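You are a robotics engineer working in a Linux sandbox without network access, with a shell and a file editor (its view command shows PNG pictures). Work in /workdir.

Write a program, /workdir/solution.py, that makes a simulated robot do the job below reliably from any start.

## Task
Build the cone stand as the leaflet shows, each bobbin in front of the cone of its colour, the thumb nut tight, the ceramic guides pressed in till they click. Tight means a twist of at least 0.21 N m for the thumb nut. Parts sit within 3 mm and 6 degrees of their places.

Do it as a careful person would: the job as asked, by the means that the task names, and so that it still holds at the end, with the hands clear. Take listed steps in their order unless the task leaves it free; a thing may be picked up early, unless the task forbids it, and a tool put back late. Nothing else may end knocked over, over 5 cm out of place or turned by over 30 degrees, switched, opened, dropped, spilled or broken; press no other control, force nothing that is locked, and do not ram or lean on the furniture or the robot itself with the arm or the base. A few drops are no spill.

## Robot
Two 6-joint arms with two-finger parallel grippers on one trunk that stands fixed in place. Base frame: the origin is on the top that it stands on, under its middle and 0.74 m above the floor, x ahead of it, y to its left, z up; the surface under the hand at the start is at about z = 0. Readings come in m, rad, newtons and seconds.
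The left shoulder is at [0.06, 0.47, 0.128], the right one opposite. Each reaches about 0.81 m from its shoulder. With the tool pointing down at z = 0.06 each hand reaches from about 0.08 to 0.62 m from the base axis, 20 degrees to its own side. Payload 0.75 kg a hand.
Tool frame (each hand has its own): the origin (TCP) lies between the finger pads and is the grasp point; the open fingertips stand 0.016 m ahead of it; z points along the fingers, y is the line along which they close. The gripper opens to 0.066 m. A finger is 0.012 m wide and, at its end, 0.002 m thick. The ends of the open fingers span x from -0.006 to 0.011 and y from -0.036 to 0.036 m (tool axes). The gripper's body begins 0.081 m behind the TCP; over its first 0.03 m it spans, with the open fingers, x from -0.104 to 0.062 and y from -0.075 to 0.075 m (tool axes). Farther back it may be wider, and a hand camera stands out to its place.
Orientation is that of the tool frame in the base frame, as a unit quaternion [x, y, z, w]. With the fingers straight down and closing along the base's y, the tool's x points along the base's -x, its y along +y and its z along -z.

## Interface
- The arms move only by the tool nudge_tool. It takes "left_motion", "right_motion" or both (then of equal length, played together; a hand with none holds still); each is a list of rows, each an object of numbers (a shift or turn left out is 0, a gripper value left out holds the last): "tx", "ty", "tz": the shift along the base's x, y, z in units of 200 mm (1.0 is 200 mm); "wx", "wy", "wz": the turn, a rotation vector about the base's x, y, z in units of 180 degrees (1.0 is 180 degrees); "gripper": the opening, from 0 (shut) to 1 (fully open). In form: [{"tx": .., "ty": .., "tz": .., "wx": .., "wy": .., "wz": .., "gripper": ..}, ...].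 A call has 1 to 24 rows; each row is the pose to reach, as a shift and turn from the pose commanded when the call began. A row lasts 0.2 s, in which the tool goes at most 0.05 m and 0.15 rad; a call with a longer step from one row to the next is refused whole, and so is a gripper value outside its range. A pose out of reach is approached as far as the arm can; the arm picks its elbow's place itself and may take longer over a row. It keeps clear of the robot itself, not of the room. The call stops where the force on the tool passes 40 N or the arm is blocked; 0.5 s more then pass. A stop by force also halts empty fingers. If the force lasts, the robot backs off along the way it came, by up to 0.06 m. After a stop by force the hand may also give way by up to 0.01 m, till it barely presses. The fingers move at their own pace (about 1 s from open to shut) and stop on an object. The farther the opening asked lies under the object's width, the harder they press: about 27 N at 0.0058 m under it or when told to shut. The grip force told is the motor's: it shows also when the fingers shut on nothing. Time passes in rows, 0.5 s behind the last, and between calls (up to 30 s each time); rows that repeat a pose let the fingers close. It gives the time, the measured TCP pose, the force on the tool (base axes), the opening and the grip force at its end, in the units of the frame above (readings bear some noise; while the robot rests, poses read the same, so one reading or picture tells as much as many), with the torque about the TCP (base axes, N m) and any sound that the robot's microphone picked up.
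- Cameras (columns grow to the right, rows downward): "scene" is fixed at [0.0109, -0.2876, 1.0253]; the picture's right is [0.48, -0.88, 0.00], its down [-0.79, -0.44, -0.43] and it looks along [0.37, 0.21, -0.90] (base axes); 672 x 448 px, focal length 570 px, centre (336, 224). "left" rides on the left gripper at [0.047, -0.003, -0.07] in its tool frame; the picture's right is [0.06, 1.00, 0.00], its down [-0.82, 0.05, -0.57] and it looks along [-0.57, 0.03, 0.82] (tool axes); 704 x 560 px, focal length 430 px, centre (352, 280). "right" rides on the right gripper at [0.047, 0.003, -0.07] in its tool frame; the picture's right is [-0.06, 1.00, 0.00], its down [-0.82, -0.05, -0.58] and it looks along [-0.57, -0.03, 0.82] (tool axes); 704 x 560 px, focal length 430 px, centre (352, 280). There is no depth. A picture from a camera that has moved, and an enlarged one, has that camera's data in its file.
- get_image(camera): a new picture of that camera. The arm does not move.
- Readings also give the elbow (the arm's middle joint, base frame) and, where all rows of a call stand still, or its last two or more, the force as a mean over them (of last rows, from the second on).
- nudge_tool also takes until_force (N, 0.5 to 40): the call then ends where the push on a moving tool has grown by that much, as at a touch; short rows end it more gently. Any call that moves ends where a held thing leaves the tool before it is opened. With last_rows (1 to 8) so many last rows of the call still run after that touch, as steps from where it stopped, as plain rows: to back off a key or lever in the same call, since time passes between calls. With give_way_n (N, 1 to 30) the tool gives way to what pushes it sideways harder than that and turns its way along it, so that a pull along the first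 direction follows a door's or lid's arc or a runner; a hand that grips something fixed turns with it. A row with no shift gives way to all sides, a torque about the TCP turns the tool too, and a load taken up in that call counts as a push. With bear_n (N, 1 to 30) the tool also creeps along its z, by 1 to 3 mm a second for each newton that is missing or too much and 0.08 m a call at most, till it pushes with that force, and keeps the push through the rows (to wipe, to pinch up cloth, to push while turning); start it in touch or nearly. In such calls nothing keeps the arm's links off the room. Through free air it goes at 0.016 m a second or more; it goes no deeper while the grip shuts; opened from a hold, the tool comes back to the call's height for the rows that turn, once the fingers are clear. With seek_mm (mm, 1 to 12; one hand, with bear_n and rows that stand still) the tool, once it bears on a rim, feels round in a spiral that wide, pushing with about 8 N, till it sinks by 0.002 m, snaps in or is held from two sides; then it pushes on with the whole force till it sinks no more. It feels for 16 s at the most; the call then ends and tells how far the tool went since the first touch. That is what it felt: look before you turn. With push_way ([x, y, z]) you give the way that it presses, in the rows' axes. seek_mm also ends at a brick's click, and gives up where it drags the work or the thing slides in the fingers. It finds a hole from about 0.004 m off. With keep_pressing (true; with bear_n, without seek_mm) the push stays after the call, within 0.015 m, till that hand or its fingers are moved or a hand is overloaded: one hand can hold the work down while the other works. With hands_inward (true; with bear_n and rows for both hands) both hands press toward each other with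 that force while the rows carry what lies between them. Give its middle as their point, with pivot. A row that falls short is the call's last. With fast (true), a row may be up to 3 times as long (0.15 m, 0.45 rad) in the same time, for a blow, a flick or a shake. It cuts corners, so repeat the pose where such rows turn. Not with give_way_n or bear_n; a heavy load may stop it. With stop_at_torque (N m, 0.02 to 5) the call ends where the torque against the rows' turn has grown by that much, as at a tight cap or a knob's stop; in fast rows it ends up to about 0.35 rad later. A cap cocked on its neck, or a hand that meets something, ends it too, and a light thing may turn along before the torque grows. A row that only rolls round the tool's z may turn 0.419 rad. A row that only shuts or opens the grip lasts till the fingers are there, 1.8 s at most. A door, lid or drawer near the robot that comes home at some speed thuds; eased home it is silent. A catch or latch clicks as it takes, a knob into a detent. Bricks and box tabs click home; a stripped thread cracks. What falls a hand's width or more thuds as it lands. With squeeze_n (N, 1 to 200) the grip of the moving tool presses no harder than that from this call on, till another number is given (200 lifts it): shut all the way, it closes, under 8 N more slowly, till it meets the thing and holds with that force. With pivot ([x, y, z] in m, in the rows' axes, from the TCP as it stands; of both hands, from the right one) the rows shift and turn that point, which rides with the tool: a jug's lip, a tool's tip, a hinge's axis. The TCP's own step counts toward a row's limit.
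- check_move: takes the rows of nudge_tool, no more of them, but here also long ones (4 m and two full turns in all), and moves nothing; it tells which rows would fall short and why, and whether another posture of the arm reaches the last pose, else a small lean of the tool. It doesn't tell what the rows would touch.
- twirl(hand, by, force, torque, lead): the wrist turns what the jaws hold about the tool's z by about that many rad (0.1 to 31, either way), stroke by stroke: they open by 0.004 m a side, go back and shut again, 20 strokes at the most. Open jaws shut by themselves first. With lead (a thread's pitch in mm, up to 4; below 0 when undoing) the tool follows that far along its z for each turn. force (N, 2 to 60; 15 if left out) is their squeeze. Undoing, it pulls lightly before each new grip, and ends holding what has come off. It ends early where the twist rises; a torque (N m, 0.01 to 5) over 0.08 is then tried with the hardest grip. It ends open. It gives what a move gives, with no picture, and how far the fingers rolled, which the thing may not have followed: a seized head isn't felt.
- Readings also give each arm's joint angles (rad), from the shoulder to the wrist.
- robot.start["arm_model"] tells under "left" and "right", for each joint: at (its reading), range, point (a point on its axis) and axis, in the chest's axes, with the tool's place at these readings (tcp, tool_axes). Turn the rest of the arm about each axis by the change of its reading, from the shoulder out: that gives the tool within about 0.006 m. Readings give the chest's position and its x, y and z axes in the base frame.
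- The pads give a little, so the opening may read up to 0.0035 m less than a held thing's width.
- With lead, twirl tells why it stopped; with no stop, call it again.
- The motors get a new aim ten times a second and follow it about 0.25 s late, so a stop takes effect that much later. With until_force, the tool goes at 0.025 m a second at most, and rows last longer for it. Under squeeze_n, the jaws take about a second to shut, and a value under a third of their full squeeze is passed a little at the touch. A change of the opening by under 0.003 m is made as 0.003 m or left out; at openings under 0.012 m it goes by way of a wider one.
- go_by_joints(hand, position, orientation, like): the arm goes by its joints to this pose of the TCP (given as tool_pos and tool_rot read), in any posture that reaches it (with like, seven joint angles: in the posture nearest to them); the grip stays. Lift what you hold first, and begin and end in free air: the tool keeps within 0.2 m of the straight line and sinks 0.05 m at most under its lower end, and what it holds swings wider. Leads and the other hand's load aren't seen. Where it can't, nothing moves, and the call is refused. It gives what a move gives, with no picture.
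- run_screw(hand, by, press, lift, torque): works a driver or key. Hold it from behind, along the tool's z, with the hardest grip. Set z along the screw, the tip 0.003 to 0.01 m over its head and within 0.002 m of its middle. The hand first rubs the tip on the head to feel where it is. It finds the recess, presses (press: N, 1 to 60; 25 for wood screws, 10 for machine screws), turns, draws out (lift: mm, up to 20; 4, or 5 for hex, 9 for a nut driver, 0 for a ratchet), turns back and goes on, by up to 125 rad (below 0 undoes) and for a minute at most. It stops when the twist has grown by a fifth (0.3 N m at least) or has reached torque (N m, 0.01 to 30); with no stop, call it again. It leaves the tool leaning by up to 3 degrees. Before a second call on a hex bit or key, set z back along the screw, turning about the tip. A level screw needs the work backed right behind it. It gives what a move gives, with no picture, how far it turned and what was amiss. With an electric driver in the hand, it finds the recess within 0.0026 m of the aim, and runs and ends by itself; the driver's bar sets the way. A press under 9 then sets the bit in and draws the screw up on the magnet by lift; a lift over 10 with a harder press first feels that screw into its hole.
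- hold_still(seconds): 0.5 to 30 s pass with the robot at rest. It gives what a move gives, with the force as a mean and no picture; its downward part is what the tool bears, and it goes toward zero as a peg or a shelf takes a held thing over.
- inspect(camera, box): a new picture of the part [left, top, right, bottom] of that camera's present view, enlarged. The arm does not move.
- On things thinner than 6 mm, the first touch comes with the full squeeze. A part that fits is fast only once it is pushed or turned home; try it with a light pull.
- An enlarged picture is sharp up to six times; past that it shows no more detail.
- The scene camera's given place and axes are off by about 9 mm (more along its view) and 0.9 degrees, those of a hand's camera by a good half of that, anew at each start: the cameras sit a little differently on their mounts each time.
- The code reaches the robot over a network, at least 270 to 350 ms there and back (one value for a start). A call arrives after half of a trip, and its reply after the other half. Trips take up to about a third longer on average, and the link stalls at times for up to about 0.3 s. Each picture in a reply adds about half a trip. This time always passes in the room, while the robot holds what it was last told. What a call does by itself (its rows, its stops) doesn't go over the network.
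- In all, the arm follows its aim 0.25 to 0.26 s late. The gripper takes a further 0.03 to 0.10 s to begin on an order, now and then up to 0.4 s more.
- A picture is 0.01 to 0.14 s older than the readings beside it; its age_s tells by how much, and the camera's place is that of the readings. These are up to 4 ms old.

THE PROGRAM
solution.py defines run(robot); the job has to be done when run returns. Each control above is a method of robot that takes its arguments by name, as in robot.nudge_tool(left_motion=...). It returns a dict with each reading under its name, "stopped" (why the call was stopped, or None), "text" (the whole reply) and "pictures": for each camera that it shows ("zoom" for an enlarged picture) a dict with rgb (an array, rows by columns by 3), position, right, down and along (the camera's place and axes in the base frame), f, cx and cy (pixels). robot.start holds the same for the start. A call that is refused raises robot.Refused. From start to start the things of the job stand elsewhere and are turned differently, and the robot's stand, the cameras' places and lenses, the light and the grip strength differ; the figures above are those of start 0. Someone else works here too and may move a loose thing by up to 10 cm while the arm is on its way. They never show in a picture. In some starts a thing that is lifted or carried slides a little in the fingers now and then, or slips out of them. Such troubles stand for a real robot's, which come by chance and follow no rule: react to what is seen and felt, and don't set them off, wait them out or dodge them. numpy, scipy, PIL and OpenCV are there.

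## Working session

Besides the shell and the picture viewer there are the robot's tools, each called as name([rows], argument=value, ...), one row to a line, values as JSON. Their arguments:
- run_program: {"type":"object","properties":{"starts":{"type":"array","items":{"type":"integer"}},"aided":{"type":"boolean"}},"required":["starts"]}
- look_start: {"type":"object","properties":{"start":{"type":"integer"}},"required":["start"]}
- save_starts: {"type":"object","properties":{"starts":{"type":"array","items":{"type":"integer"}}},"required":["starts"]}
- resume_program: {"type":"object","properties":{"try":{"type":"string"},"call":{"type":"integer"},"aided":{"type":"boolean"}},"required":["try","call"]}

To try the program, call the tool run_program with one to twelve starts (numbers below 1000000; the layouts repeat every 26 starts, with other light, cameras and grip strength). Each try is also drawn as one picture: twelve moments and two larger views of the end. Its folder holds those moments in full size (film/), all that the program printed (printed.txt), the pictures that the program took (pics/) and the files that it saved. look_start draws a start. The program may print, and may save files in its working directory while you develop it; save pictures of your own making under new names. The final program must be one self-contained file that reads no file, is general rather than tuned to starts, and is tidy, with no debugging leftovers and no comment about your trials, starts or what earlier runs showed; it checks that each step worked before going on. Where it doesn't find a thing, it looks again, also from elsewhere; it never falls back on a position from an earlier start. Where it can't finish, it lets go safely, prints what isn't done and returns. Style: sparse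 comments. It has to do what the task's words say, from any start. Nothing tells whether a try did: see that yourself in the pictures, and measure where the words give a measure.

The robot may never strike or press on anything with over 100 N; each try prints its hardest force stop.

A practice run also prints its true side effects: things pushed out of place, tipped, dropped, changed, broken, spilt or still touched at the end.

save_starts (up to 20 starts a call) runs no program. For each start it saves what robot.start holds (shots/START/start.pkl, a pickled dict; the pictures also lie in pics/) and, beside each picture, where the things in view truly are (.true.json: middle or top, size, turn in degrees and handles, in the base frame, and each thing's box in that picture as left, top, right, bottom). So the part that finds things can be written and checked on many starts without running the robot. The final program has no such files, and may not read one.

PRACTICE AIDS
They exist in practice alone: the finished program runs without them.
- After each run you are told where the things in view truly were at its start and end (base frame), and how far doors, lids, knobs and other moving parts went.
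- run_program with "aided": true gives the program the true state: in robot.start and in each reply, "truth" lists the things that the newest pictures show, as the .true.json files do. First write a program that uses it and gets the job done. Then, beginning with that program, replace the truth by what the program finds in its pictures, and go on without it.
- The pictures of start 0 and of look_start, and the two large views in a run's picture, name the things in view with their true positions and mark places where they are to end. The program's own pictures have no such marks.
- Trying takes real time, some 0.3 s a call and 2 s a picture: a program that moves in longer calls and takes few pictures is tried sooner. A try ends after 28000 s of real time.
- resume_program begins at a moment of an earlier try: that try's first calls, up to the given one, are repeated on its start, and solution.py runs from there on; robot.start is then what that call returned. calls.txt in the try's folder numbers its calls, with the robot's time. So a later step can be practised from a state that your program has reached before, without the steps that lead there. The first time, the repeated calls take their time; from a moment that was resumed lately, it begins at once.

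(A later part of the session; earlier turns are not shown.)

```bash
cd /workdir; cat src/k_job.py; cat dev/hook.py
```

```text
# ---------------------------------------------------------------- the job

# Per kind, in the leaflet's order: parent, places on it, height of the foot, entry and drop.
SEATS = {
    'bobbin': ('base', PINS, PLATE_TOP, 15.9, 0), 'spindle': ('base', BOSSES, PLATE_TOP, 17.9, 0),
    'dish': ('spindle', [(0, 0)] * 2, 17.9, 87.1, 0), 'felt': ('spindle', [(0, 0)] * 2, 21.9, 83.1, 11),
    'holder': ('spindle', [(0, 0)] * 2, 27.9, 77.1, 0), 'cone': ('spindle', [(0, 0)] * 2, 27.9, 77.1, 2),
    'mast': ('base', [SOCKET], PLATE_TOP, 27.9, 0), 'guide arm': ('mast', [(0, 0)], 200, 24.2, 0),
    'washer': ('mast', [(0, 0)], 209, 15.2, 0.5), 'nut': ('mast', [(0, 0)], 213, 12, 8),
    'guide': ('guide arm', ((-68, 0), (68, 0)), 2, 7, 1.5),
}
SIDES = ('brown', 'blue')
COVERED = ('spindle', 'dish', 'felt', 'holder', 'washer')


class Job(Handler):
    WOUND, UNWOUND = -2.7, 2.4

    def __init__(self, robot):
        super().__init__(robot)
        self.todo = [(kind, side) for kind, seat in SEATS.items() for side in range(len(seat[1]))]
        self.placed = {('base', 0): self.base}
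        self.faults = []

    # -- the base

    def base_cost(self, T):
        """How hard it is for the left hand to reach both spindles and for the right to work on top, beside the camera's pole."""
        bosses, socket = apply(T, np.c_[BOSSES, (0, 0)] * MM), apply(T, np.r_[SOCKET, 0] * MM)
        left = np.linalg.norm((bosses - self.left.shoulder)[:, :2], axis=1).max()
        return left + 4 * max(norm((socket - self.right.shoulder)[:2]) - 0.435, 0) + max(0.2 - socket[0], 2 * (0.152 - bosses[:, 0].min()), 0)

    def slide_route(self):
        """Poses along which the base can slide to its handiest free place. It follows a turn only while it slides."""
        start, cell = self.base.T, 0.006
        rim = Box((-120, -65, 0), (120, 65, 0)).skin(0.015)
        rim = rim[(np.abs(rim[:, :2]) > (0.119, 0.064)).any(1)]
        grid = np.mgrid[0:0.58:cell, -0.42:0.2:cell]
        P = np.c_[grid.reshape(2, -1).T, np.full(grid[0].size, 0.007)]
        free = [t.shape.distance(apply(inv(t.T), P)) for t in self.known() if t is not self.base]
        free = np.min(free + [self.fixed_room(P), self.leaflet_room(P)], 0).reshape(grid[0].shape)

        def room(T):
            return map_coordinates(free, (apply(T, rim)[:, :2] + (0, 0.42)).T / cell, order=1).min()

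        least = min(0.012, room(start) - MM)
        ends = [flat_pose(x, y, start[2, 3], yaw_of(start) + turn * DEG) for x in spaced(0.16, 0.3, 0.01)
                for y in spaced(-0.17, 0.0, 0.01) for turn in range(-50, 51, 10)]
        vias = [np.array([x, start[1, 3] + y]) for x in np.r_[start[0, 3], 0.17:0.39:0.03] for y in (0, -0.02, 0.02)]
        for end in sorted(ends, key=lambda T: self.base_cost(T) + 0.025 * norm(gap(T, start)[3:])):
            if room(end) < 0.015:
                continue
            turn, (a, b) = gap(end, start)[5], (start[:2, 3], end[:2, 3])
            for via in sorted(vias, key=lambda p: norm(p - a) + norm(b - p)):
                marks = np.cumsum([0, norm(via - a) + 1e-6, norm(b - via) + 1e-6])
                if marks[2] > 0.3 * abs(turn):
                    way = [flat_pose(*[np.interp(s, marks, c) for c in zip(a, via, b)], start[2, 3], yaw_of(start) + turn * s / marks[2])
                           for s in spaced(0, marks[2], 0.008)[1:]]
                    if all(room(T) > least for T in way):
                        return way
        return [start]

    def slide_base(self, way):
        """The base is too heavy to lift, so it is slid by its socket."""
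        arm, base = self.right, self.base
        holds = [pose(np.r_[SOCKET, 24] * MM - R @ TIP, R) for tilt in (0, 10, 20, 30) for heading in (0, 90, 180, 270)
                 for R in [hand_axes(heading * DEG, tilt * DEG)]]
        costs = [self.cheapest(arm, None, base.T, [h], 0.05, 0.044)[0]
                 + max(self.cheapest(arm, base, T, [h], 0.05, 0.044)[0] for T in way[::-4]) for h in holds]
        if np.isinf(min(costs)):
            raise NoWay('the hand cannot get at the base')
        hold = holds[np.argmin(costs)]
        self.use(arm)
        self.travel(arm, raised(base.T @ hold, 0.04), 0.044)
        self.glance(arm, base)
        arm.go(base.T @ hold, 0.012)
        arm.settle(base.T @ hold)
        arm.grip(0, squeeze_n=200)
        if abs(arm.opening - 0.028) > 4 * MM:
            raise Trouble('the fingers missed the socket')
        hold, lead = inv(base.T) @ arm.tool, np.zeros(6)
        try:
            for T in way[3::4] + way[-1:]:
                goal = shifted(raised(T @ hold, 0.007), lead)
                if arm.go(goal, 0.008, learn=False) or not 0.024 < arm.opening < 0.034:
                    break
                lead = np.clip(gap(goal, arm.tool), -0.014, 0.014) * (1, 1, 0, 0, 0, 1)
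        finally:
            arm.follow([arm.q], learn=False)
            T = arm.tool @ inv(hold)
            base.put(flat_pose(T[0, 3], T[1, 3], base.T[2, 3], yaw_of(T)), doubt((4, 4, 0.5), (0.1, 0.1, 4)))
        self.open_and_rise(arm, 0.046)

    def open_and_rise(self, arm, opening):
        arm.grip(opening)
        self.lift(arm, 0.06)

    def place_base(self):
        self.locate(self.base)
        for slides in range(6):
            self.find_strays()
            way = self.slide_route()
            if self.base_cost(self.base.T) < self.base_cost(way[-1]) + 0.025 + 0.02 * slides:
                return
            try:
                self.slide_base(way)
            except Trouble as trouble:
                print(f'{trouble}; trying again')
                self.open_and_rise(self.right, 0.05)
            self.locate(self.base)

    # -- the thumb nut

    def turn_nut(self, arm, angle, push=0.0, **options):
        stud, start = pose(arm.load.T[:3, 3], self.placed['mast', 0].T[:3, :3]), raised(arm.tool, -push)
        path = [arm.q]
        for a in spaced(0, angle, 0.14)[1:]:
            q = arm.joints_for(stud @ flat_pose(0, 0, -a * PITCH / (2 * np.pi), -a) @ inv(stud) @ start, path[-1])
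            if q is None:
                break
            path.append(q)
        return arm.follow(path[1:] or path, learn=False, idle=0.02, **options)

    def leave_nut(self, arm, nut, seat):
        height, arm.load = seat.offset(nut)[2], None
        arm.grip(0.043)
        nut.put(seat.at(height), doubt((0.3, 0.3, 1.5), 1), seat.parent)
        self.jostle(seat.parent)

    def start_nut(self, arm, nut, seat):
        """Bears down and turns, so that the thread catches before the nut is let go."""
        def bear_down():
            arm.go(self.aim(arm, seat, 3.5 * MM, arm.tool[:3, :3]), 0.004, learn=False)

        try:
            bear_down()
            self.turn_nut(arm, min(self.UNWOUND - arm.q[5], np.pi), 3 * MM, stop_at_torque=0.15)
            if seat.offset(nut)[2] > seat.drop:
                bear_down()
        except Trouble as trouble:
            print(trouble)
        self.leave_nut(arm, nut, seat)

    def nut_hold(self, arm, nut):
        axes = turn_onto(arm.tool[:3, 2], -nut.parent.axis) @ arm.tool[:3, :3]
        return pose(nut.at(z=HOLDS['nut'][0]) - axes[:, 2] * TIP[2], axes)

    def regrip_nut(self, arm, nut):
        arm.follow([np.r_[arm.q[:5], a] for a in spaced(arm.q[5], self.WOUND, 0.14)])
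        self.glance(arm, nut, doubt((2, 2, 3), 2), doubt((4, 4, 8), 3))
        arm.settle(self.nut_hold(arm, nut), 0.7 * MM)
        self.take_up(arm, nut)

    def return_to_nut(self, arm, nut, seat):
        """Finds the top of the mast afresh. Where the nut is still on it, the open hand goes back over it."""
        seat.parent.loosen(doubt(0.5, (1.5, 1.5, 2)))
        nut.put(seat.at(0.005), doubt((0.5, 0.5, 4), 1), seat.parent)
        for nth in (0, 3, 6):
            view = self.view_of(arm, nut.middle, 0.2, nth)
            if view and nut in view.shown:
                self.travel(arm, raised(self.nut_hold(arm, nut), 0.035), 0.043)
                arm.go(self.nut_hold(arm, nut), 0.012)
                return True
        nut.known = nut.fitted = False
        return False

    def tighten(self, arm):
        """Turns on in small steps till the twist is ample or the fingers slip. Returns the twist read."""
        twists = [0.0, 0.0]
        for _ in range(12):
            self.turn_nut(arm, 0.045)
            twists.append(-arm.twist)
            if min(twists[-2:]) > 0.38:
                break
        return float(np.mean(sorted(twists)[-2:]))

    def screw_down(self, arm, nut, seat):
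        """Returns the twist that the seated nut was given, less the wrist's own friction."""
        drags, twists = [0.05], []
        for _ in range(24):
            self.regrip_nut(arm, nut)
            if not self.turn_nut(arm, self.UNWOUND - arm.q[5], stop_at_torque=0.13):
                drags.append(-arm.twist)
            elif seat.offset(nut)[2] < 2.5 * MM:
                twists.append(self.tighten(arm) - np.median(drags))
            self.leave_nut(arm, nut, seat)
            if max(twists, default=0) > 0.26 or sum(t > 0.15 for t in twists) == 3:
                break
        self.open_and_rise(arm, 0.043)
        self.check_seated(arm, nut, seat)
        return max(twists, default=0)

    def fit_nut(self, nut, seat):
        arm = self.right
        for attempt in range(5):
            try:
                if not (attempt and self.return_to_nut(arm, nut, seat)):
                    self.fit_part(nut, seat, self.start_nut)
                twist = self.screw_down(arm, nut, seat)
                if twist < 0.21:
                    self.faults.append(f'the thumb nut is not tight ({twist:.2f} N m)')
                return
            except Trouble as trouble:
                print(f'{trouble}; trying again')
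                arm.load = None
                self.open_and_rise(arm, 0.05)
        raise Lost('the thumb nut could not be screwed down')

    # -- the guides

    def press(self, arm, guide, seat):
        """Presses on the guide with shut fingertips till it clicks. It jams unless the push is central, so a
        tilted tip has its low corner set into the funnel. The mast leans that way under the push."""
        outwards = unit(seat.at()[:3, 3] - seat.parent.at(z=2))
        crown = seat.at(guide.shape.high[2])
        for step in (180, 15):
            holds = [pose(-R @ (nail, 0, 16.7) * MM, R) for tilt, nail in ((0, 4), (8, 7.5), (15, 7.8))
                     for heading in range(0, 360, step) for R in [hand_axes(heading * DEG, tilt * DEG)]]
            hold = self.cheapest(arm, guide, crown, holds, 0.025, 0.02)[1]
            if hold is not None:
                break
        else:
            raise NoWay('the fingers cannot get at the guide')

        def tool(height):
            return seat.at(guide.shape.high[2] + height) @ hold

        self.travel(arm, tool(0.018), 0.025)
        self.glance(arm, guide, doubt((1, 1, 3), 2))
        arm.grip(0, squeeze_n=200)
        arm.settle(tool(0.005))
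        rest = arm.force[2]
        for depth in spaced(0.004, 0.032, 0.004):
            stopped = arm.go(pose(outwards * min(0.3 * depth, 0.005)) @ tool(-depth), 0.003, learn=False)
            if stopped or arm.clicked or arm.force[2] - rest > 25:
                break
        arm.go(tool(0.015), 0.008, learn=False)
        self.jostle(seat.parent)
        self.lift(arm, 0.01, 0.025)

    def fit_guide(self, guide, seat):
        self.left.clicked = self.right.clicked = False
        for _ in range(6):
            if guide.parent is not seat.parent or not guide.known:
                self.fit_part(guide, seat, self.release)
            try:
                if not self.clicked(guide):
                    self.press(self.worker, guide, seat)
            except Trouble as trouble:
                print(f'{trouble}; trying again')
                self.lift(self.worker, 0.04)
                if not self.clicked(guide):
                    guide.fitted = False
                    self.locate(guide)
                    guide.fitted = guide.parent is seat.parent
            if self.clicked(guide):
                return guide.put(seat.at(), doubt(0.3, 0.5), seat.parent)
        self.faults.append('a ceramic guide has not clicked home')

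    def square_up(self):
        """The mast has play in its socket; a pinch of the flat fingertips sets the guide arm square with the base."""
        arm, bar = self.right, self.placed['guide arm', 0]
        holds = [pose(EX * x * MM) @ hold_on(bar, hand_axes(heading * DEG, tilt * DEG), False)
                 for x in (-39, 39) for heading in (0, 180) for tilt in (0, 10)]
        for nth in range(4):
            self.jostle(bar)
            view = self.view_of(arm, bar.middle, 0.2, nth)
            if not view or bar not in view.shown:
                continue
            skew = wrap(yaw_of(inv(self.base.T) @ bar.T), np.pi)
            beyond = flat_pose(0, 0, 0, -(1.5 + 0.4 * nth) * skew)
            hold = self.cheapest(arm, bar, bar.T @ beyond, holds, 0.035, 0.04)[1]
            if abs(skew) < 1.3 * DEG or hold is None:
                return
            self.travel(arm, raised(bar.T @ beyond @ hold, 0.035), 0.04)
            self.glance(arm, bar)
            arm.go(bar.T @ beyond @ hold, 0.012)
            arm.settle(bar.T @ beyond @ hold)
            arm.grip(0, squeeze_n=15)
            self.open_and_rise(arm, 0.04)
            bar.parent.correct(np.r_[np.zeros(5), -skew / 2])
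            bar.parent.loosen(doubt(0, (0, 0, 2)))

    # -- step by step

    def part_for(self, kind, side):
        loose = sorted((t for t in self.things if t.kind == kind and not t.fitted), key=lambda t: not t.known)
        if len(COLOURS[kind]) == 1:
            return loose[0]
        for _ in range(3):
            match = [t for t in loose if t.colour == SIDES[side]]
            if len(match) == 1:
                return match[0]
            for thing in loose:
                thing.colour = None
                self.locate(thing)
        raise Lost(f'no {SIDES[side]} {kind} can be told')

    def step(self, kind, side):
        parent, places, z, entry, drop = SEATS[kind]
        seat = Seat(self.placed[parent, side if parent == 'spindle' else 0], *places[side], z, entry, drop)
        part = self.part_for(kind, side)
        if kind == 'nut':
            self.fit_nut(part, seat)
        elif kind == 'guide':
            self.fit_guide(part, seat)
        else:
            self.fit_part(part, seat, {'cone': self.release_centred, 'guide arm': self.release_turned}.get(kind, self.release))
        self.placed[kind, side] = part

    def build(self):
        while self.todo:
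            self.step(*self.todo[0])
            self.todo.pop(0)
        self.square_up()
        self.audit()

    def audit(self):
        """Looks once more at all that shows on the finished stand."""
        unseen = {part: f'{kind} {side + 1}' for (kind, side), part in self.placed.items() if kind not in COVERED}
        for nth, arm, distance in product((0, 4), (self.right, self.left), (0.22, 0.33)):
            for part in reversed(list(unseen)):
                view = part in unseen and self.view_of(arm, part.middle, distance, nth)
                for thing in view.shown if view else []:
                    unseen.pop(thing, None)
        self.faults += [f'{name} does not show in its place' for name in unseen.values()]

    def withdraw(self):
        """Lays down what is still held and takes both hands clear."""
        for arm in sorted(self.arms, key=lambda arm: arm.parked):
            for action in (self.put_aside, self.park) if arm.load else (self.park,):
                try:
                    action(arm)
                except Trouble as trouble:
                    print(trouble)


def run(robot):
    job = Job(robot)
    try:
        job.survey()
        job.place_base()
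        job.build()
    except (Trouble, Lost) as trouble:
        print(f'Stopped: {trouble}')
    job.withdraw()
    undone = job.faults + [f'{kind} {side + 1} is not fitted' for kind, side in job.todo]
    print('Not done: ' + '; '.join(undone) if undone else 'The cone stand is built.')
"""development only: logging, overlays and checkpoints"""
import os,pickle,time,sys,builtins,traceback
_LOG=open('log.txt','w')
def say(*a):
    builtins.print(*[np.round(x,2) if isinstance(x,(np.ndarray,float)) else x for x in a],file=_LOG,flush=True)
_N=[0]
def print(*a):
    builtins.print(f'[{_N[0]}]',*a,flush=True); say('!!',*a)
class Rec:
    def __init__(s,robot): s.r=robot; s.start=robot.start; s.Refused=robot.Refused; s.n=0
    def __getattr__(s,name):
        f=getattr(s.r,name)
        def call(**k):
            r=f(**k); s.n+=1; _N[0]=s.n
            if r.get('truth'): s.truth=r['truth']
            if r['stopped'] or r.get('heard'):
                msg=f">> {name} {str(r['stopped'])[:75]} {r.get('heard')}"
                if 'torque grew' in msg or r.get('heard')=='snap': say(s.n,msg)
                else: print(msg)
            return r
        return call
    def __getstate__(s): return {'n':s.n}
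    def __setstate__(s,d): s.__dict__.update(d)
def _overlay(view,fit,text):
    im=(255*(view.rgb[:,:,::-1]/255.)**.8).astype(np.uint8)
    if fit is not None and hasattr(fit,'uv'):
        for p,mm in zip(fit.uv,fit.match): cv2.circle(im,(int(p[0]*16),int(p[1]*16)),14,(0,255,0) if mm>.5 else (255,0,255),-1,cv2.LINE_AA,4)
    im=np.ascontiguousarray(im[::-1,::-1]); cv2.putText(im,text,(4,18),0,.55,(0,255,255),1,cv2.LINE_AA); return im
np.set_printoptions(linewidth=200,suppress=True)
os.makedirs('ov',exist_ok=True); os.makedirs('ck',exist_ok=True)
def wrap_method(cls,name):
    def deco(f):
        old=getattr(cls,name); setattr(cls,name,lambda self,*a,**k:f(old,self,*a,**k))
    return deco
@wrap_method(Eyes,'__init__')
def _(old,self,robot): old(self,Rec(robot)); self.last_fit=(0,0)
@wrap_method(Eyes,'picture')
def _(old,self,arm,box=None):
    p=old(self,arm,box); self.pic=self.robot.n
    cv2.imwrite(f'ov/{self.pic:04d}.jpg',np.ascontiguousarray(p['rgb'][::-1,::-1,::-1]))
    return p
@wrap_method(Eyes,'accept')
def _(old,self,fit):
    old(self,fit); cv2.imwrite(f'ov/{self.pic:04d}.jpg',_overlay(fit.view,fit,f'{self.pic} {fit.score:.2f} z{norm(fit.z):.1f}'))
    self.last_fit=(fit.score,norm(fit.z))
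@wrap_method(Eyes,'track')
def _(old,self,view,*a,**k):
    t=time.process_time(); shown,missing=old(self,view,*a,**k)
    say(f'  [{self.pic}] track %.2f z%.1f {time.process_time()-t:.1f}s'%self.last_fit,' '.join(f'{x.kind[:4]}{x.support*100:.0f}' for x in shown),*[f'MISS {x.kind} {x.support:.2f}' for x in missing])
    return shown,missing
@wrap_method(Eyes,'doubt_all')
def _(old,self,view,anchors):
    say(f'  [{self.pic}] wide try',[(a.kind,round(a.support,2)) for a in anchors]); old(self,view,anchors)
@wrap_method(Eyes,'recheck')
def _(old,self,view,thing,slack):
    T=thing.local.copy(); old(self,view,thing,slack); d=gap(thing.local,T)
    if norm(d)>1e-9: say(f'  [{self.pic}] recheck moved',thing.kind,d[:3]*1e3,d[3:]/DEG,'score %.2f'%self.last_fit[0])
@wrap_method(Hunter,'trials')
def _(old,self,view,thing,guesses,slacks):
    t=time.process_time(); r=old(self,view,thing,guesses,slacks)
    say(f'   [{self.pic}] trials {thing.kind} n{len(guesses)} {time.process_time()-t:.1f}s',[(round(x[0],2),round(angle_between(x[3].bodies[0].T[:3,2],EZ)/DEG)) for x in r[:4]]); return r
@wrap_method(Hunter,'try_part')
def _(old,self,view,thing,point):
    t=time.process_time(); r=old(self,view,thing,point)
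    say(f'   [{self.pic}] try_part {thing.kind} at',np.round(point*1e3),f'{time.process_time()-t:.1f}s'); return r
@wrap_method(Hunter,'hunt')
def _(old,self,view,thing,centre,radius,*a,**k):
    if not thing.large: _register(); pickle.dump((self,self.things.index(thing),centre,radius,view.T,self.arm_of(view).name,view.rgb,view.f,view.c),open(f'ck/{self.robot.n:04d}_hunt{self.things.index(thing)}.pk','wb'))
    ok=old(self,view,thing,centre,radius,*a,**k)
    if ok: say(f'  [{self.pic}] FOUND {thing.kind}',np.round(thing.middle*1e3),'tilt',round(angle_between(thing.axis,EZ)/DEG),thing.colour)
    else: say(f'  [{self.pic}] not found {thing.kind}')
    return ok
def _register():
    import types
    m=types.ModuleType('sol'); m.__dict__.update(globals()); sys.modules['sol']=m
    for v in list(globals().values()):
        if isinstance(v,type) and v.__module__==_register.__module__: v.__module__='sol'
    return m
def checkpoint(job,name):
    _register()
    pickle.dump(job,open(f'ck/{job.robot.n:04d}_{name}.pkl','wb')); say(f'== checkpoint {name} call {job.robot.n} cpu {time.process_time():.0f} {time.strftime("%H:%M:%S")}')
def restore(robot,path):
    _register(); job=pickle.load(open(path,'rb')); n=job.robot.n
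    job.robot=Rec(robot); job.robot.n=_N[0]=n
    for a in job.arms: a.robot=job.robot
    for t in job.things: t.shape=SHAPES[t.kind]
    return job
@wrap_method(Planner,'choose')
def _(old,self,part,seat,f):
    t=time.process_time(); r=old(self,part,seat,f); h=r[1][0]
    say(f'plan {part.kind} {r[0].name} {type(r[2]).__name__} tilt {np.arctan2(-h[2,0],-h[2,2])/DEG:.0f} take {heading_of(part.T@h)/DEG:.0f} at',np.round(part.middle*1e3),f'{time.process_time()-t:.1f}s')
    return r
@wrap_method(Arm,'go')
def _(old,self,goal,*a,**k):
    s=old(self,goal,*a,**k); d=gap(self.tool,goal)
    say(f'      {self.robot.n} go miss {np.round(d[:3]*1e3,1)} {np.round(d[3:]/DEG,1)} F {np.round(self.force)} {np.round(self.opening*1e3,1)}'); return s
@wrap_method(Arm,'grip')
def _(old,self,*a,**k):
    old(self,*a,**k); say(f'  {self.robot.n} grip {self.opening*1e3:.1f}')
@wrap_method(Seat,'offset')
def _(old,self,part):
    o=old(self,part); say(f'    off {np.round(o*1e3,1)} tilt {angle_between(part.axis,self.at()[:3,2])/DEG:.1f}'); return o
@wrap_method(Job,'turn_nut')
def _(old,self,arm,*a,**k):
    s=old(self,arm,*a,**k); say(f'    turn q5 {arm.q[5]:.2f} twist {arm.twist:.2f}'); return s
@wrap_method(Job,'screw_down')
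def _(old,self,*a,**k):
    s=old(self,*a,**k); print(f'twist {s:.2f}'); return s
@wrap_method(Job,'step')
def _(old,self,kind,side):
    checkpoint(self,f'{kind}{side}'.replace(' ','')); old(self,kind,side)
@wrap_method(Job,'place_base')
def _(old,self):
    checkpoint(self,'base'); old(self); say('base',self.base.T[:3,3]*1e3,yaw_of(self.base.T)/DEG,self.base_cost(self.base.T))
@wrap_method(Job,'square_up')
def _(old,self):
    checkpoint(self,'square'); old(self)
@wrap_method(Job,'view_of')
def _(old,self,*a,**k):
    v=old(self,*a,**k)
    if not getattr(self,'todo',1): print('skew %.1f'%(wrap(yaw_of(inv(self.base.T)@self.placed['guide arm',0].T),np.pi)/DEG))
    return v
@wrap_method(Job,'audit')
def _(old,self):
    old(self); checkpoint(self,'end')
    for (kind,side),p in self.placed.items():
        d=inv(self.base.T)@p.T; say('final',kind,side,np.round(d[:3,3]*1e3,1),'tilt %.1f yaw %.1f'%(angle_between(d[:3,2],EZ)/DEG,yaw_of(d)/DEG))
@wrap_method(Handler,'glance')
def _(old,self,arm,thing,*a):
    try: old(self,arm,thing,*a)
    except Trouble:
        _register(); pickle.dump(self,open(f'ck/{self.robot.n:04d}_failed.pkl','wb')); raise
def resume(robot,path):
    job=restore(robot,path)
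    try:
        if path.endswith('base.pkl'): job.place_base()
        job.build()
    except (Trouble,Lost) as trouble: print(f'Stopped: {trouble}')
    job.withdraw(); print('undone',job.faults,job.todo)
```

```bash
cd /workdir; cat src/b_parts.py src/h_find.py
```

```text
# ---------------------------------------------------------------- the kit, in mm

TRAY_TOP, PLATE_TOP = 9, 14.1
BOSSES, PINS, SOCKET = ((-68, 10), (68, 10)), ((-26, -45), (26, -45)), (0, 10)


def block(x, y, half, top):
    return Box((x - half, y - half, TRAY_TOP), (x + half, y + half, top), 0.7, (1, 0.7, 0.7))


def peg(x, y, radius, top):
    return Lathe([(0, TRAY_TOP, 0), (radius, TRAY_TOP, 0), (radius, top, 0), (0, top, 0)], (x, y, 0))


def base_shape():
    z, y, wall, hole = PLATE_TOP, SOCKET[1], 14.3, 7.3
    boss = [(5.25, z, 0), (15, z, 0.5), (13, 31.5, 0.7), (12.5, 32, 0), (5.85, 32, 0), (5.25, 31.4, 1)]
    pin = [(0, z, 0), (2.6, z, 0.3), (2.6, 29, 0), (1.7, 30, 0.5), (0, 30, 0)]
    return Shape(Box((-120, -65, 1), (120, 65, z), 4.6, (1, 0, 0.3)),
                 *[Lathe(boss, (*at, 0)) for at in BOSSES], *[Lathe(pin, (*at, 0)) for at in PINS],
                 Box((-wall, y - wall, z), (-hole, y + wall, 42), 0.8), Box((hole, y - wall, z), (wall, y + wall, 42), 0.8),
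                 Box((-hole, y - wall, z), (hole, y - hole, 42), 0.8), Box((-hole, y + hole, z), (hole, y + wall, 42), 0.8),
                 marks=[Box((-118.6, -63.6, 0), (118.6, 63.6, 1), 0, (0, 0, 0.5))])


def turned(*profile):
    return Shape(Lathe(profile))


def circle(radius, x, y, z):
    return Lathe([(radius, z, 1), (radius, z, 0)], (x, y, 0))


SHAPES = {
    'base': base_shape(),
    'left tray': Shape(Box((-120, -125, 0), (120, 125, TRAY_TOP), 1), block(0, -90, 13.6, 31), block(80, -90, 13.6, 31),
                       *[peg(x, y, 4, 14) for x, y in ((0, -5), (0, 85), (-78, 48), (-78, 105), (85, -5), (85, 85))],
                       peg(-82, -96, 12, 17), peg(-82, -18, 12, 17)),
    'right tray': Shape(Box((-125, -120, 0), (115, 120, TRAY_TOP), 1), block(75, -70, 16.6, 39),
                        block(0, 25, 9, 18), block(0, 80, 9, 18),
                        *[Box((-100, y - 5, TRAY_TOP), (-50, y + 5, 17), 0.7) for y in (-35, 35)],
                        peg(0, -30, 2, 14), peg(0, -85, 2, 14), peg(70, 75, 3, 14), peg(70, 5, 7.5, 17)),
    'spindle': turned((0, 0, 0), (4, 0, 0.5), (5, 1, 0.5), (5, 104, 0.7), (4, 105, 1), (0, 105, 0)),
    'dish': turned((5.55, 0, 0.5), (27, 0, 0.5), (29, 2, 1), (29, 11, 1), (26.2, 11, 0.5), (26.2, 4.1, 0.3), (5.55, 4.1, 0.5)),
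    'felt': turned((6.4, 0, 0), (23.3, 0, 0), (24, 0.7, 1), (24, 5.3, 1), (23.3, 6, 0.2), (6.4, 6, 0.2), (5.7, 5.3, 1), (5.7, 0.7, 0)),
    'holder': turned((6.2, 0, 0.3), (13.6, 0, 0), (14, 0.4, 1), (9.55, 35.3, 1), (8.8, 36, 0.3), (6.25, 36, 0.2), (5.5, 35.25, 1),
                     (5.5, 0.7, 0.7)),
    'cone': turned((14, 0, 0), (23, 0, 0), (25.2, 1.6, 0.5), (18.4, 69.8, 0.4), (16, 73, 0.3), (10.05, 73, 1), (9.05, 82, 1),
                   (6.3, 82, 1)),
    'bobbin': turned((3.05, 0, 0), (13, 0, 0.6), (13, 1.1, 0.4), (12.2, 1.1, 0.6), (12.2, 9.85, 0), (13, 9.85, 0.7), (13, 11, 0.7),
                     (11.7, 11, 1), (6, 11, 1), (3.05, 11, 0.7)),
    'mast': Shape(Box((-7, -7, 0), (7, 7, 200), 0.3, (1, 1, 1)), Box((-5, -5, 200), (5, 5, 207.4), 0.1, (1, 1, 0.5)),
                  Lathe([(0, 207.4, 0), (3.9, 207.4, 0), (3.9, 223.2, 0.3), (2.95, 224.2, 1), (0, 224.2, 0)])),
    'guide arm': Shape(Box((-82, -12, 0), (82, 12, 9), 0.4, (1, 1, 1)),
                       marks=[circle(5.35, -68, 0, 9), circle(5.35, 68, 0, 9), Box((-5.7, -5.7, 9), (5.7, 5.7, 9), 0, (1, 1, 1))]),
    'washer': turned((5, 0, 0), (11.6, 0, 0), (12, 0.4, 1), (12, 3.6, 1), (11.6, 4, 0.5), (4.95, 4, 0.5), (4.5, 3.55, 1), (4.5, 0.4, 0)),
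    'nut': turned((4.3, 0, 0), (10, 0, 0.5), (10, 6.4, 0), (15.9, 7, 1), (15.9, 17.6, 1), (15.3, 18.2, 0.3), (5, 18.2, 0.3), (4.3, 17.5, 1)),
    'guide': turned((2, 0, 0.5), (3.9, 0, 0.5), (4.65, 0.7, 1), (4.65, 7, 0.3), (8, 7, 1), (8, 15, 1), (7, 16, 0.4), (4, 16, 0.5),
                    (1.95, 13.1, 0.5)),
}

# Where each part belongs on its tray: kind, x, y, height of its foot, turn in degrees.
TRAYS = {
    'left tray': [('spindle', 0, -90, 9, 0), ('spindle', 80, -90, 9, 0), ('dish', 0, -5, 9, 0), ('dish', 0, 85, 9, 0),
                  ('felt', -82, -96, 17, 0), ('felt', -82, -18, 17, 0), ('holder', -78, 48, 9, 0),
                  ('holder', -78, 105, 9, 0), ('cone', 85, -5, 9, 0), ('cone', 85, 85, 9, 0)],
    'right tray': [('bobbin', 0, -30, 9, 0), ('bobbin', 0, -85, 9, 0), ('mast', 75, -70, 9, 0), ('guide arm', -75, 0, 17, 90),
                   ('washer', 70, 5, 17, 0), ('nut', 70, 75, 9, 0), ('guide', 0, 25, 11, 0), ('guide', 0, 80, 11, 0)],
}

# Log colours beside the trays' wood: brightness, red less green, blue less green.
WOOD = np.array([5.1, 0.13, -0.31])
THREAD = {'brown': (-1.09, 0.35, -0.33), 'blue': (-1.12, -0.33, 0.61)}
COLOURS = {
    'base': {'olive': (-0.25, -0.02, -0.1)}, 'left tray': {'wood': (0, 0, 0)}, 'right tray': {'wood': (0, 0, 0)},
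    'spindle': {'steel': (-0.45, -0.02, 0.08)}, 'mast': {'steel': (-0.55, -0.08, 0.14)},
    'dish': {'black': (-1.13, -0.09, 0.24)}, 'felt': {'red': (-0.8, 1.04, 0.12)}, 'holder': {'white': (-0.25, -0.04, 0.08)},
    'cone': THREAD, 'bobbin': {'brown': (-0.66, 0.16, -0.07), 'blue': (-0.62, -0.28, 0.47)},
    'guide arm': {'steel': (-0.04, -0.1, 0.22)}, 'washer': {'brass': (-0.77, 0.16, -0.56)},
    'nut': {'black': (-1.18, -0.08, 0.19)}, 'guide': {'white': (0.04, -0.06, 0.17)},
}

# The tilts, in degrees, at which a loose thing can rest.
TILTS = {'holder': (0, 97.1), 'guide': (0, 62, 90, 180), 'cone': (0, 95.5), 'spindle': (0, 90), 'mast': (0, 90),
         'dish': (0, 90, 180), 'nut': (0, 50, 90, 180), 'bobbin': (0, 90)}
# Too slender to stand free: how deep each stands in its block.
SLENDER = {'spindle': 22, 'mast': 30}
# How far either way to try the heading of a large thing.
HEADINGS = {'base': 90, 'left tray': 30, 'right tray': 30}


# How a part is held: height of the fingertips on it, its width there, and the turn after which it repeats (0: round).
HOLDS = {'bobbin': (5, 26, 0), 'spindle': (62, 10, 0), 'dish': (6.5, 58, 0), 'felt': (3, 48, 0), 'holder': (22, 22.5, 0),
         'cone': (55, 39.8, 0), 'mast': (155, 14, 90), 'guide arm': (4, 24, 180), 'washer': (2, 24, 0), 'nut': (9, 32, 0),
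         'guide': (11, 15.8, 0)}
UPTURNED = {'guide': 9, 'nut': 13, 'dish': 4.5}
SQUEEZE = {'felt': 5}
PITCH = 1.25 * MM


def resting(shape, heading, tilt, x, y, level):
    """The pose at which a shape rests on a level with its middle over x, y."""
    R = rot(EZ * heading) @ rot(EY * tilt)
    middle = R @ shape.centre
    return pose((x - middle[0], y - middle[1], level - (shape.skin @ R[2]).min()), R)


# One finger in tool axes, y counted outwards from its tip's inner face.
FINGER_BACK = ((-21, 5.4, -39.4), (-1.4, 0, 16.7), (9.3, 0, 16.7))
FINGER_FRONT = ((9.9, 0.6, 13.7), (19.4, 22.8, -35))
FINGER_OUTLINE = ((-26, 6.7, -53.4), (-1.4, 0, 16.7), (9.3, 0, 16.7), (9.9, 0.6, 13.7), (19.4, 22.8, -35), (19.4, 90, -35), (-26, 160, -53.4))
TIP = np.array([4, 0, 15]) * MM


def finger_points(points, opening, side):
    return (np.array(points, float) + EY * opening / 2 / MM) * (1, side, 1)


def finger_shape(opening):
    return Shape(marks=[Wire(*finger_points(line, opening, side)) for line in (FINGER_BACK, FINGER_FRONT) for side in (-1, 1)])


BODY_POINTS = np.vstack([Box(low, high).skin(13 * MM) for low, high in (
    ((-38, -75, -111), (38, 75, -81)), ((-108, -28, -165), (-38, 28, -83)),
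    ((30, -14, -100), (64, 14, -62)), ((-40, -45, -215), (40, 45, -111)))])
FINGER_POINTS = np.array([(x, y, 16.7 - s) for s in (0, 3, 6, 10, 15, 21, 28, 36, 45, 55, 65, 75, 85)
                          for x in spaced(-1.4 - 0.35 * s, 9.3 + 0.2 * s, 4 + s / 8)
                          for y in spaced(0.096 * s, 2 + 0.42 * s, 4 + s / 8)])


def hand_points(opening):
    """Points on the gripper in tool axes, and the room that each should be given."""
    P = np.vstack([BODY_POINTS] + [finger_points(FINGER_POINTS, opening, side) * MM for side in (-1, 1)])
    return P, np.clip(0.07 * (10 * MM - P[:, 2]), 0, 7 * MM)
# ---------------------------------------------------------------- finding things

class Hunter(Hands):
    """Finds a thing in a picture, whichever way it lies."""

    def painted(self, view, thing):
        """How well each pixel meets the thing's colour; less where a known part shows."""
        tones = tone(np.exp(view.smooth) - 40) - self.wood[view.camera]
        taken = np.zeros((view.h, view.w), np.uint8)
        for other in self.known():
            P = apply(other.T, other.shape.skin)
            if not (other.large or other.sought) and ((P - view.T[:3, 3]) @ view.T[:3, 2] > 0.02).all():
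                cv2.fillConvexPoly(taken, cv2.convexHull(np.rint(view.project(P)).astype(np.int32)), 1)
        names = [name for name in COLOURS[thing.kind] if thing.colour in (None, name)]
        return np.max([likeness(tones, thing.kind, name) for name in names], 0) * (1 - 0.7 * taken)

    def strange_edges(self, view):
        """The edges in the picture that no known thing accounts for."""
        P, tangent, _, _ = trace(view, [Body(t.shape, t.T) for t in self.known() if not t.sought], 2)
        uv = view.project(P + spaced(-3, 3, 1)[:, None, None] * MM * tangent).reshape(-1, 2)
        x, y = np.rint(uv[view.clear(uv)]).astype(int).T
        expected = np.zeros((view.h, view.w), np.uint8)
        expected[y, x] = 1
        return (view.distances().min(0) == 0) & (cv2.dilate(expected, np.ones((7, 7), np.uint8)) == 0)

    def blobs(self, view, thing, centre, radius):
        """Points round a centre at which strange edges enclose the thing's colour, the likeliest first."""
        sums = cv2.integral(self.strange_edges(view) * cv2.dilate(self.painted(view, thing), np.ones((7, 7), np.uint8)))
        line = spaced(-radius, radius, 0.002)
        P = np.stack(np.meshgrid(line, line, 0.02), -1).reshape(-1, 3) + np.r_[centre[:2], 0]
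        depth = (P - view.T[:3, 3]) @ view.T[:3, 2]
        keep = (depth > 0.05) & view.clear(view.project(P)) & (self.fixed_room(P) > -0.03) & (self.leaflet_room(P) > -0.08)
        P, size = P[keep], thing.shape.radius * view.f / depth[keep]

        def within(share):
            (x0, y0), (x1, y1) = (np.clip(view.project(P) + side * share * size[:, None], 0, (view.w, view.h)).astype(int).T
                                  for side in (-1, 1))
            return (sums[y1, x1] - sums[y0, x1] - sums[y1, x0] + sums[y0, x0]) / size

        score = within(0.6) / 3 + within(1.0) - within(1.6) / 3
        merit = np.minimum(score, 5 + 0.1 * score) / (1 + np.linalg.norm(P[:, :2] - centre[:2], axis=1) / 0.2)
        for _ in range(3):
            if len(P) and score[merit.argmax()] > 0.8:
                point = P[merit.argmax()]
                yield point
                score, merit = np.array([score, merit]) * (np.linalg.norm(P - point, axis=1) > 1.2 * thing.shape.radius)

    def perch(self, thing, R, eye, point):
        """The lowest pose with these axes that has its middle on a line of sight and does not cut into other things."""
        skin = (thing.shape.skin[::len(thing.shape.skin) // 80 + 1] - thing.shape.centre) @ R.T

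        def middle(level):
            return eye + (point - eye) * (level - skin[:, 2].min() - eye[2]) / (point[2] - eye[2])

        level = 0.0
        for _ in range(8):
            room = self.room(middle(level) + skin, ignore=['leaflet'])
            if room > -0.5 * MM:
                return pose(middle(level) - R @ thing.shape.centre, R)
            level -= room
        return pose(middle(self.level_at(*point[:2])) - R @ thing.shape.centre, R)

    def attitudes(self, thing, leaning):
        """The ways in which a part may rest on a level, or else lean on something."""
        tilts = TILTS.get(thing.kind, (0,))
        if leaning:
            tilts = [t for t in range(0, 181 if 180 in tilts else 130, 20) if min(abs(t - rest) for rest in tilts) > 12]
        for tilt in np.array(tilts) * DEG:
            if thing.kind == 'guide arm':
                yield from (rot(EZ * h) @ rot(EX * tilt) for h in np.arange(0, 360 if tilt else 180, 6) * DEG if tilt < 1.8)
            else:
                count = int(1 + np.sin(tilt) * (18 if leaning else 24 + thing.shape.radius / 0.003))
                yield from (rot(EZ * 2 * np.pi * k / count) @ rot(EY * tilt) for k in range(count))

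    def guesses(self, view, thing, poses, tile, width):
        """The few poses near these that suit the picture best, with their scores."""
        found, shape = [], thing.shape
        for score, T in scan(view, shape, poses, tile, width, self.painted(view, thing)):
            if len(found) == (4 if thing.large else 6) or score < max([0.6] + [0.75 * s for s, _ in found]):
                break
            way = 0 if thing.large or thing.kind == 'guide arm' else 2
            if not any(norm(apply(T, shape.centre) - apply(F, shape.centre)) < 0.3 * shape.radius
                       and angle_between(T[:3, way], F[:3, way]) < 0.55 for _, F in found):
                found.append((score, T))
        if thing is self.base:
            found += [(score, T @ flat_pose(0, 0, 0, np.pi)) for score, T in found]
        return found

    def suppose(self, view, thing, T, cov):
        """Puts a thing where a picture suggests it, so that it shares the camera's error in the plane."""
        thing.put(T, cov)
        thing.tie(view.camera.motion(T[:3, 3]) * np.array([1, 1, 0, 0, 0, 1])[:, None])

    def credible(self, fit, thing):
        """A part has to show for the most part, with edges all round, and in free room."""
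        body = fit.bodies[0]
        whole = trace(fit.view, [Body(body.shape, body.T)], whole=True)[2].sum()
        core = apply(body.T, body.shape.centre + 0.8 * (body.shape.skin - body.shape.centre))
        return body.weakest > 0.25 and body.seen > 0.5 * whole and self.room(core, ignore=[thing, 'leaflet']) > -3 * MM

    def trials(self, view, thing, guesses, slacks):
        """Fits the thing at each guess within each slack: mm, degrees and a forfeit. Returns merit, start, doubt and fit."""
        view.T = view.camera.T
        others = [t for t in self.known() if t.large and self.in_view(view, t) > 0.1]
        tried = []
        for (score, T), (shift, turn, forfeit) in product(guesses, slacks):
            prior = doubt(shift, turn, T[:3, :3] @ thing.shape.centre)
            self.suppose(view, thing, T, prior)
            fit = self.compare(view, [thing] + others).solve(2 if thing.large else 1, 0.7)
            self.convincing(fit, thing, fit.bodies[0], 1.0)
            colour, met = self.colour_of(fit, thing, fit.bodies[0])
            drawn = not thing.large and self.leaflet_room(apply(T, thing.shape.skin)).min() < -5 * MM
            merit = thing.support - forfeit - 0.05 * (T[2, 2] < -0.5) - 0.12 * drawn - 1.5 / (fit.bodies[0].seen + 1)
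            if met is not None and thing.colour in (None, colour) and (thing.large or self.credible(fit, thing)):
                tried.append((merit + 0.1 * score, (merit, T, prior, fit)))
        thing.known = False
        view.T = view.camera.T
        return [trial for _, trial in sorted(tried, key=lambda t: -t[0])]

    def try_large(self, view, thing, centre, radius):
        borders, span = spaced(-radius, radius, 0.12), HEADINGS[thing.kind] * DEG
        line, tile = (borders[1:] + borders[:-1]) / 2, borders[1] - borders[0]
        poses = [resting(thing.shape, heading, 0, centre[0] + a, centre[1] + b, 0) for a in line for b in line
                 if np.hypot(a, b) < radius + tile / 2 for heading in yaw_of(thing.T) + spaced(-span, span, 6 * DEG)]
        return self.trials(view, thing, self.guesses(view, thing, poses, tile, 8), [((15, 15, 0), (0, 0, 5), 0)])

    def try_part(self, view, thing, point):
        """Tries all attitudes in an enlarged picture of a point; leaning ones only where no resting one suits well."""
        size = thing.shape.radius
        close = self.zoom(view, point, 1.2 * size + 0.012)
        eye, tried = close.T[:3, 3], []
        for leaning, slacks in ((False, [((3, 3, 1.5), (0.5, 0.5, 8), 0), (4, 10, 0.1)]), (True, [(4, 12, 0.1)])):
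            poses = [self.perch(thing, R, eye, point) for R in self.attitudes(thing, leaning)]
            width = 1.6 + (0.05 if leaning else 0.03) * size * close.f / norm(point - eye)
            tried += self.trials(close, thing, self.guesses(close, thing, poses, 0.012 + 0.6 * size, width), slacks)
            tried.sort(key=lambda trial: -trial[0])
            if tried and tried[0][0] > 0.7:
                break
        return tried

    def hunt(self, view, thing, centre, radius):
        """Looks for a thing round a centre. Where it isn't found, the belief stays as it was."""
        before = thing.known, thing.parent, thing.local, self.belief.P.copy()
        thing.known, view.T, centre = False, view.camera.T, np.asarray(centre)
        if thing.large:
            attempts = [self.try_large(view, thing, centre, radius)]
        else:
            attempts = (self.try_part(view, thing, point) for point in self.blobs(view, thing, centre, radius))
        for tried in attempts:
            if tried and tried[0][0] > 0.55:
                _, T, prior, fit = tried[0]
                thing.colour, thing.sought = self.colour_of(fit, thing, fit.bodies[0])[0], False
                self.suppose(fit.view, thing, T, prior)
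                self.accept(fit)
                self.back += max(0.005 - self.leaflet_room(apply(thing.T, thing.shape.skin)).min(), 0)
                return True
        thing.known, thing.parent, thing.local, self.belief.P = before
        return False


class Finder(Hunter):
    """Moves the cameras till things are found."""

    TABLE = [(x, y) for x in (0.16, 0.31, 0.46) for y in spaced(-0.56, 0.56, 0.16)]

    def view_of(self, arm, target, distance, nth=0):
        """Takes the camera to the nth handiest place before a target and refreshes all that it shows."""
        self.use(arm)
        for n, T in enumerate(self.viewpoints(arm, np.asarray(target, float), distance)):
            if nth <= n < nth + 4:
                try:
                    self.travel(arm, T, arm.FULL)
                except NoWay:
                    continue
                return self.refresh(arm)
        return None

    def refresh(self, arm):
        """Looks, and follows up loose parts that have been moved."""
        view = self.look(arm)
        view.shown, missing = self.track(view)
        for thing in missing:
            loose = not (thing.large or thing.fitted or thing.sought or any(thing is arm.load for arm in self.arms))
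            if loose and not self.strays() and norm(thing.middle - view.T[:3, 3]) < 0.4 and self.in_view(view, thing) > 0.6:
                self.look_round(view, thing)
        return view

    def strays(self):
        """The base and the trays, where a picture has missed them."""
        return [t for t in self.known() if t.large and t.sought]

    def find_strays(self):
        strays = self.strays()
        for thing in strays:
            try:
                self.locate(thing)
            except Lost:
                if thing is self.base:
                    raise
        return strays

    def look_round(self, view, thing):
        """Hunts in this view round the place where the thing last was."""
        thing.sought = True
        if self.hunt(view, thing, thing.middle, 0.12 if thing.large else 0.16):
            view.shown.append(thing)
        return thing in view.shown

    def search(self, thing, centre):
        """Looks over the table, outwards from a centre, and then once more from other sides."""
        thing.known = False
        places = [centre[:2]] + sorted(self.TABLE, key=lambda p: norm(p - np.array(centre[:2])))
        for nth in (0, 3):
            for x, y in places:
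                arm = self.left if y > 0.1 else self.right if y < -0.1 else thing.arm
                view = self.view_of(arm, (x, y, 0), 0.37 if thing.large else 0.28, nth)
                if view and self.hunt(view, thing, (x, y), 0.17):
                    view.shown.append(thing)
                    return view
        raise Lost(f'the {thing.kind} is nowhere to be seen')

    def locate(self, thing):
        """Gets a fresh view of a thing, wherever it now is."""
        y = thing.middle[1]
        arm = self.left if y > 0.1 else self.right if y < -0.2 else thing.arm
        for distance, nth in product((0.33,) if thing.large else (0.22, 0.33), (0, 3)):
            view = self.view_of(arm, thing.middle, distance, nth)
            if not thing.large and self.find_strays():
                view = self.view_of(arm, thing.middle, distance, nth)
            if view and (thing in view.shown or self.look_round(view, thing)):
                thing.sought = False
                return view
        return self.search(thing, thing.middle)

    def calibrate(self):
        for arm in self.arms:
            arm.follow(self.lifted(arm, arm.q, self.REST_LEVEL) or [arm.q], arm.FULL)
        for arm in self.arms:
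            if not self.find_fingers(arm, self.picture(arm)):
                self.park(arm)
                if not self.find_fingers(arm, self.picture(arm)):
                    raise Lost(f'the {arm.name} camera does not show its fingers')

    def survey(self):
        self.calibrate()
        self.base.arm = self.right
        self.search(self.base, (0.35, -0.1))
        for arm, centre in ((self.right, (0.37, -0.37)), (self.left, (0.35, 0.2))):
            self.survey_tray(arm, centre)
            self.view_of(arm, (self.base.middle + 2 * self.trays[arm].middle) / 3 * (1, 1, 0), 0.3, 1)

    def survey_tray(self, arm, centre):
        tray = self.trays[arm]
        tray.arm = arm
        self.search(tray, centre)
        parts = []
        for kind, x, y, z, turn in TRAYS[tray.kind]:
            part = self.add(kind)
            part.arm, part.home = arm, (x, y, z)
            part.put(tray.T @ flat_pose(x * MM, y * MM, z * MM, turn * DEG),
                     doubt((1.5, 1.5, 0.5), (0.3, 0.3, 2 * (HOLDS[kind][2] > 0))), tray)
            parts.append(part)
        view = self.view_of(arm, tray.at(20), 0.35)
        shown = view.shown if view else []
        for part in parts:
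            try:
                shown += [] if part in shown else self.locate(part).shown
            except Lost as lost:
                print(f'{lost} as yet')
```

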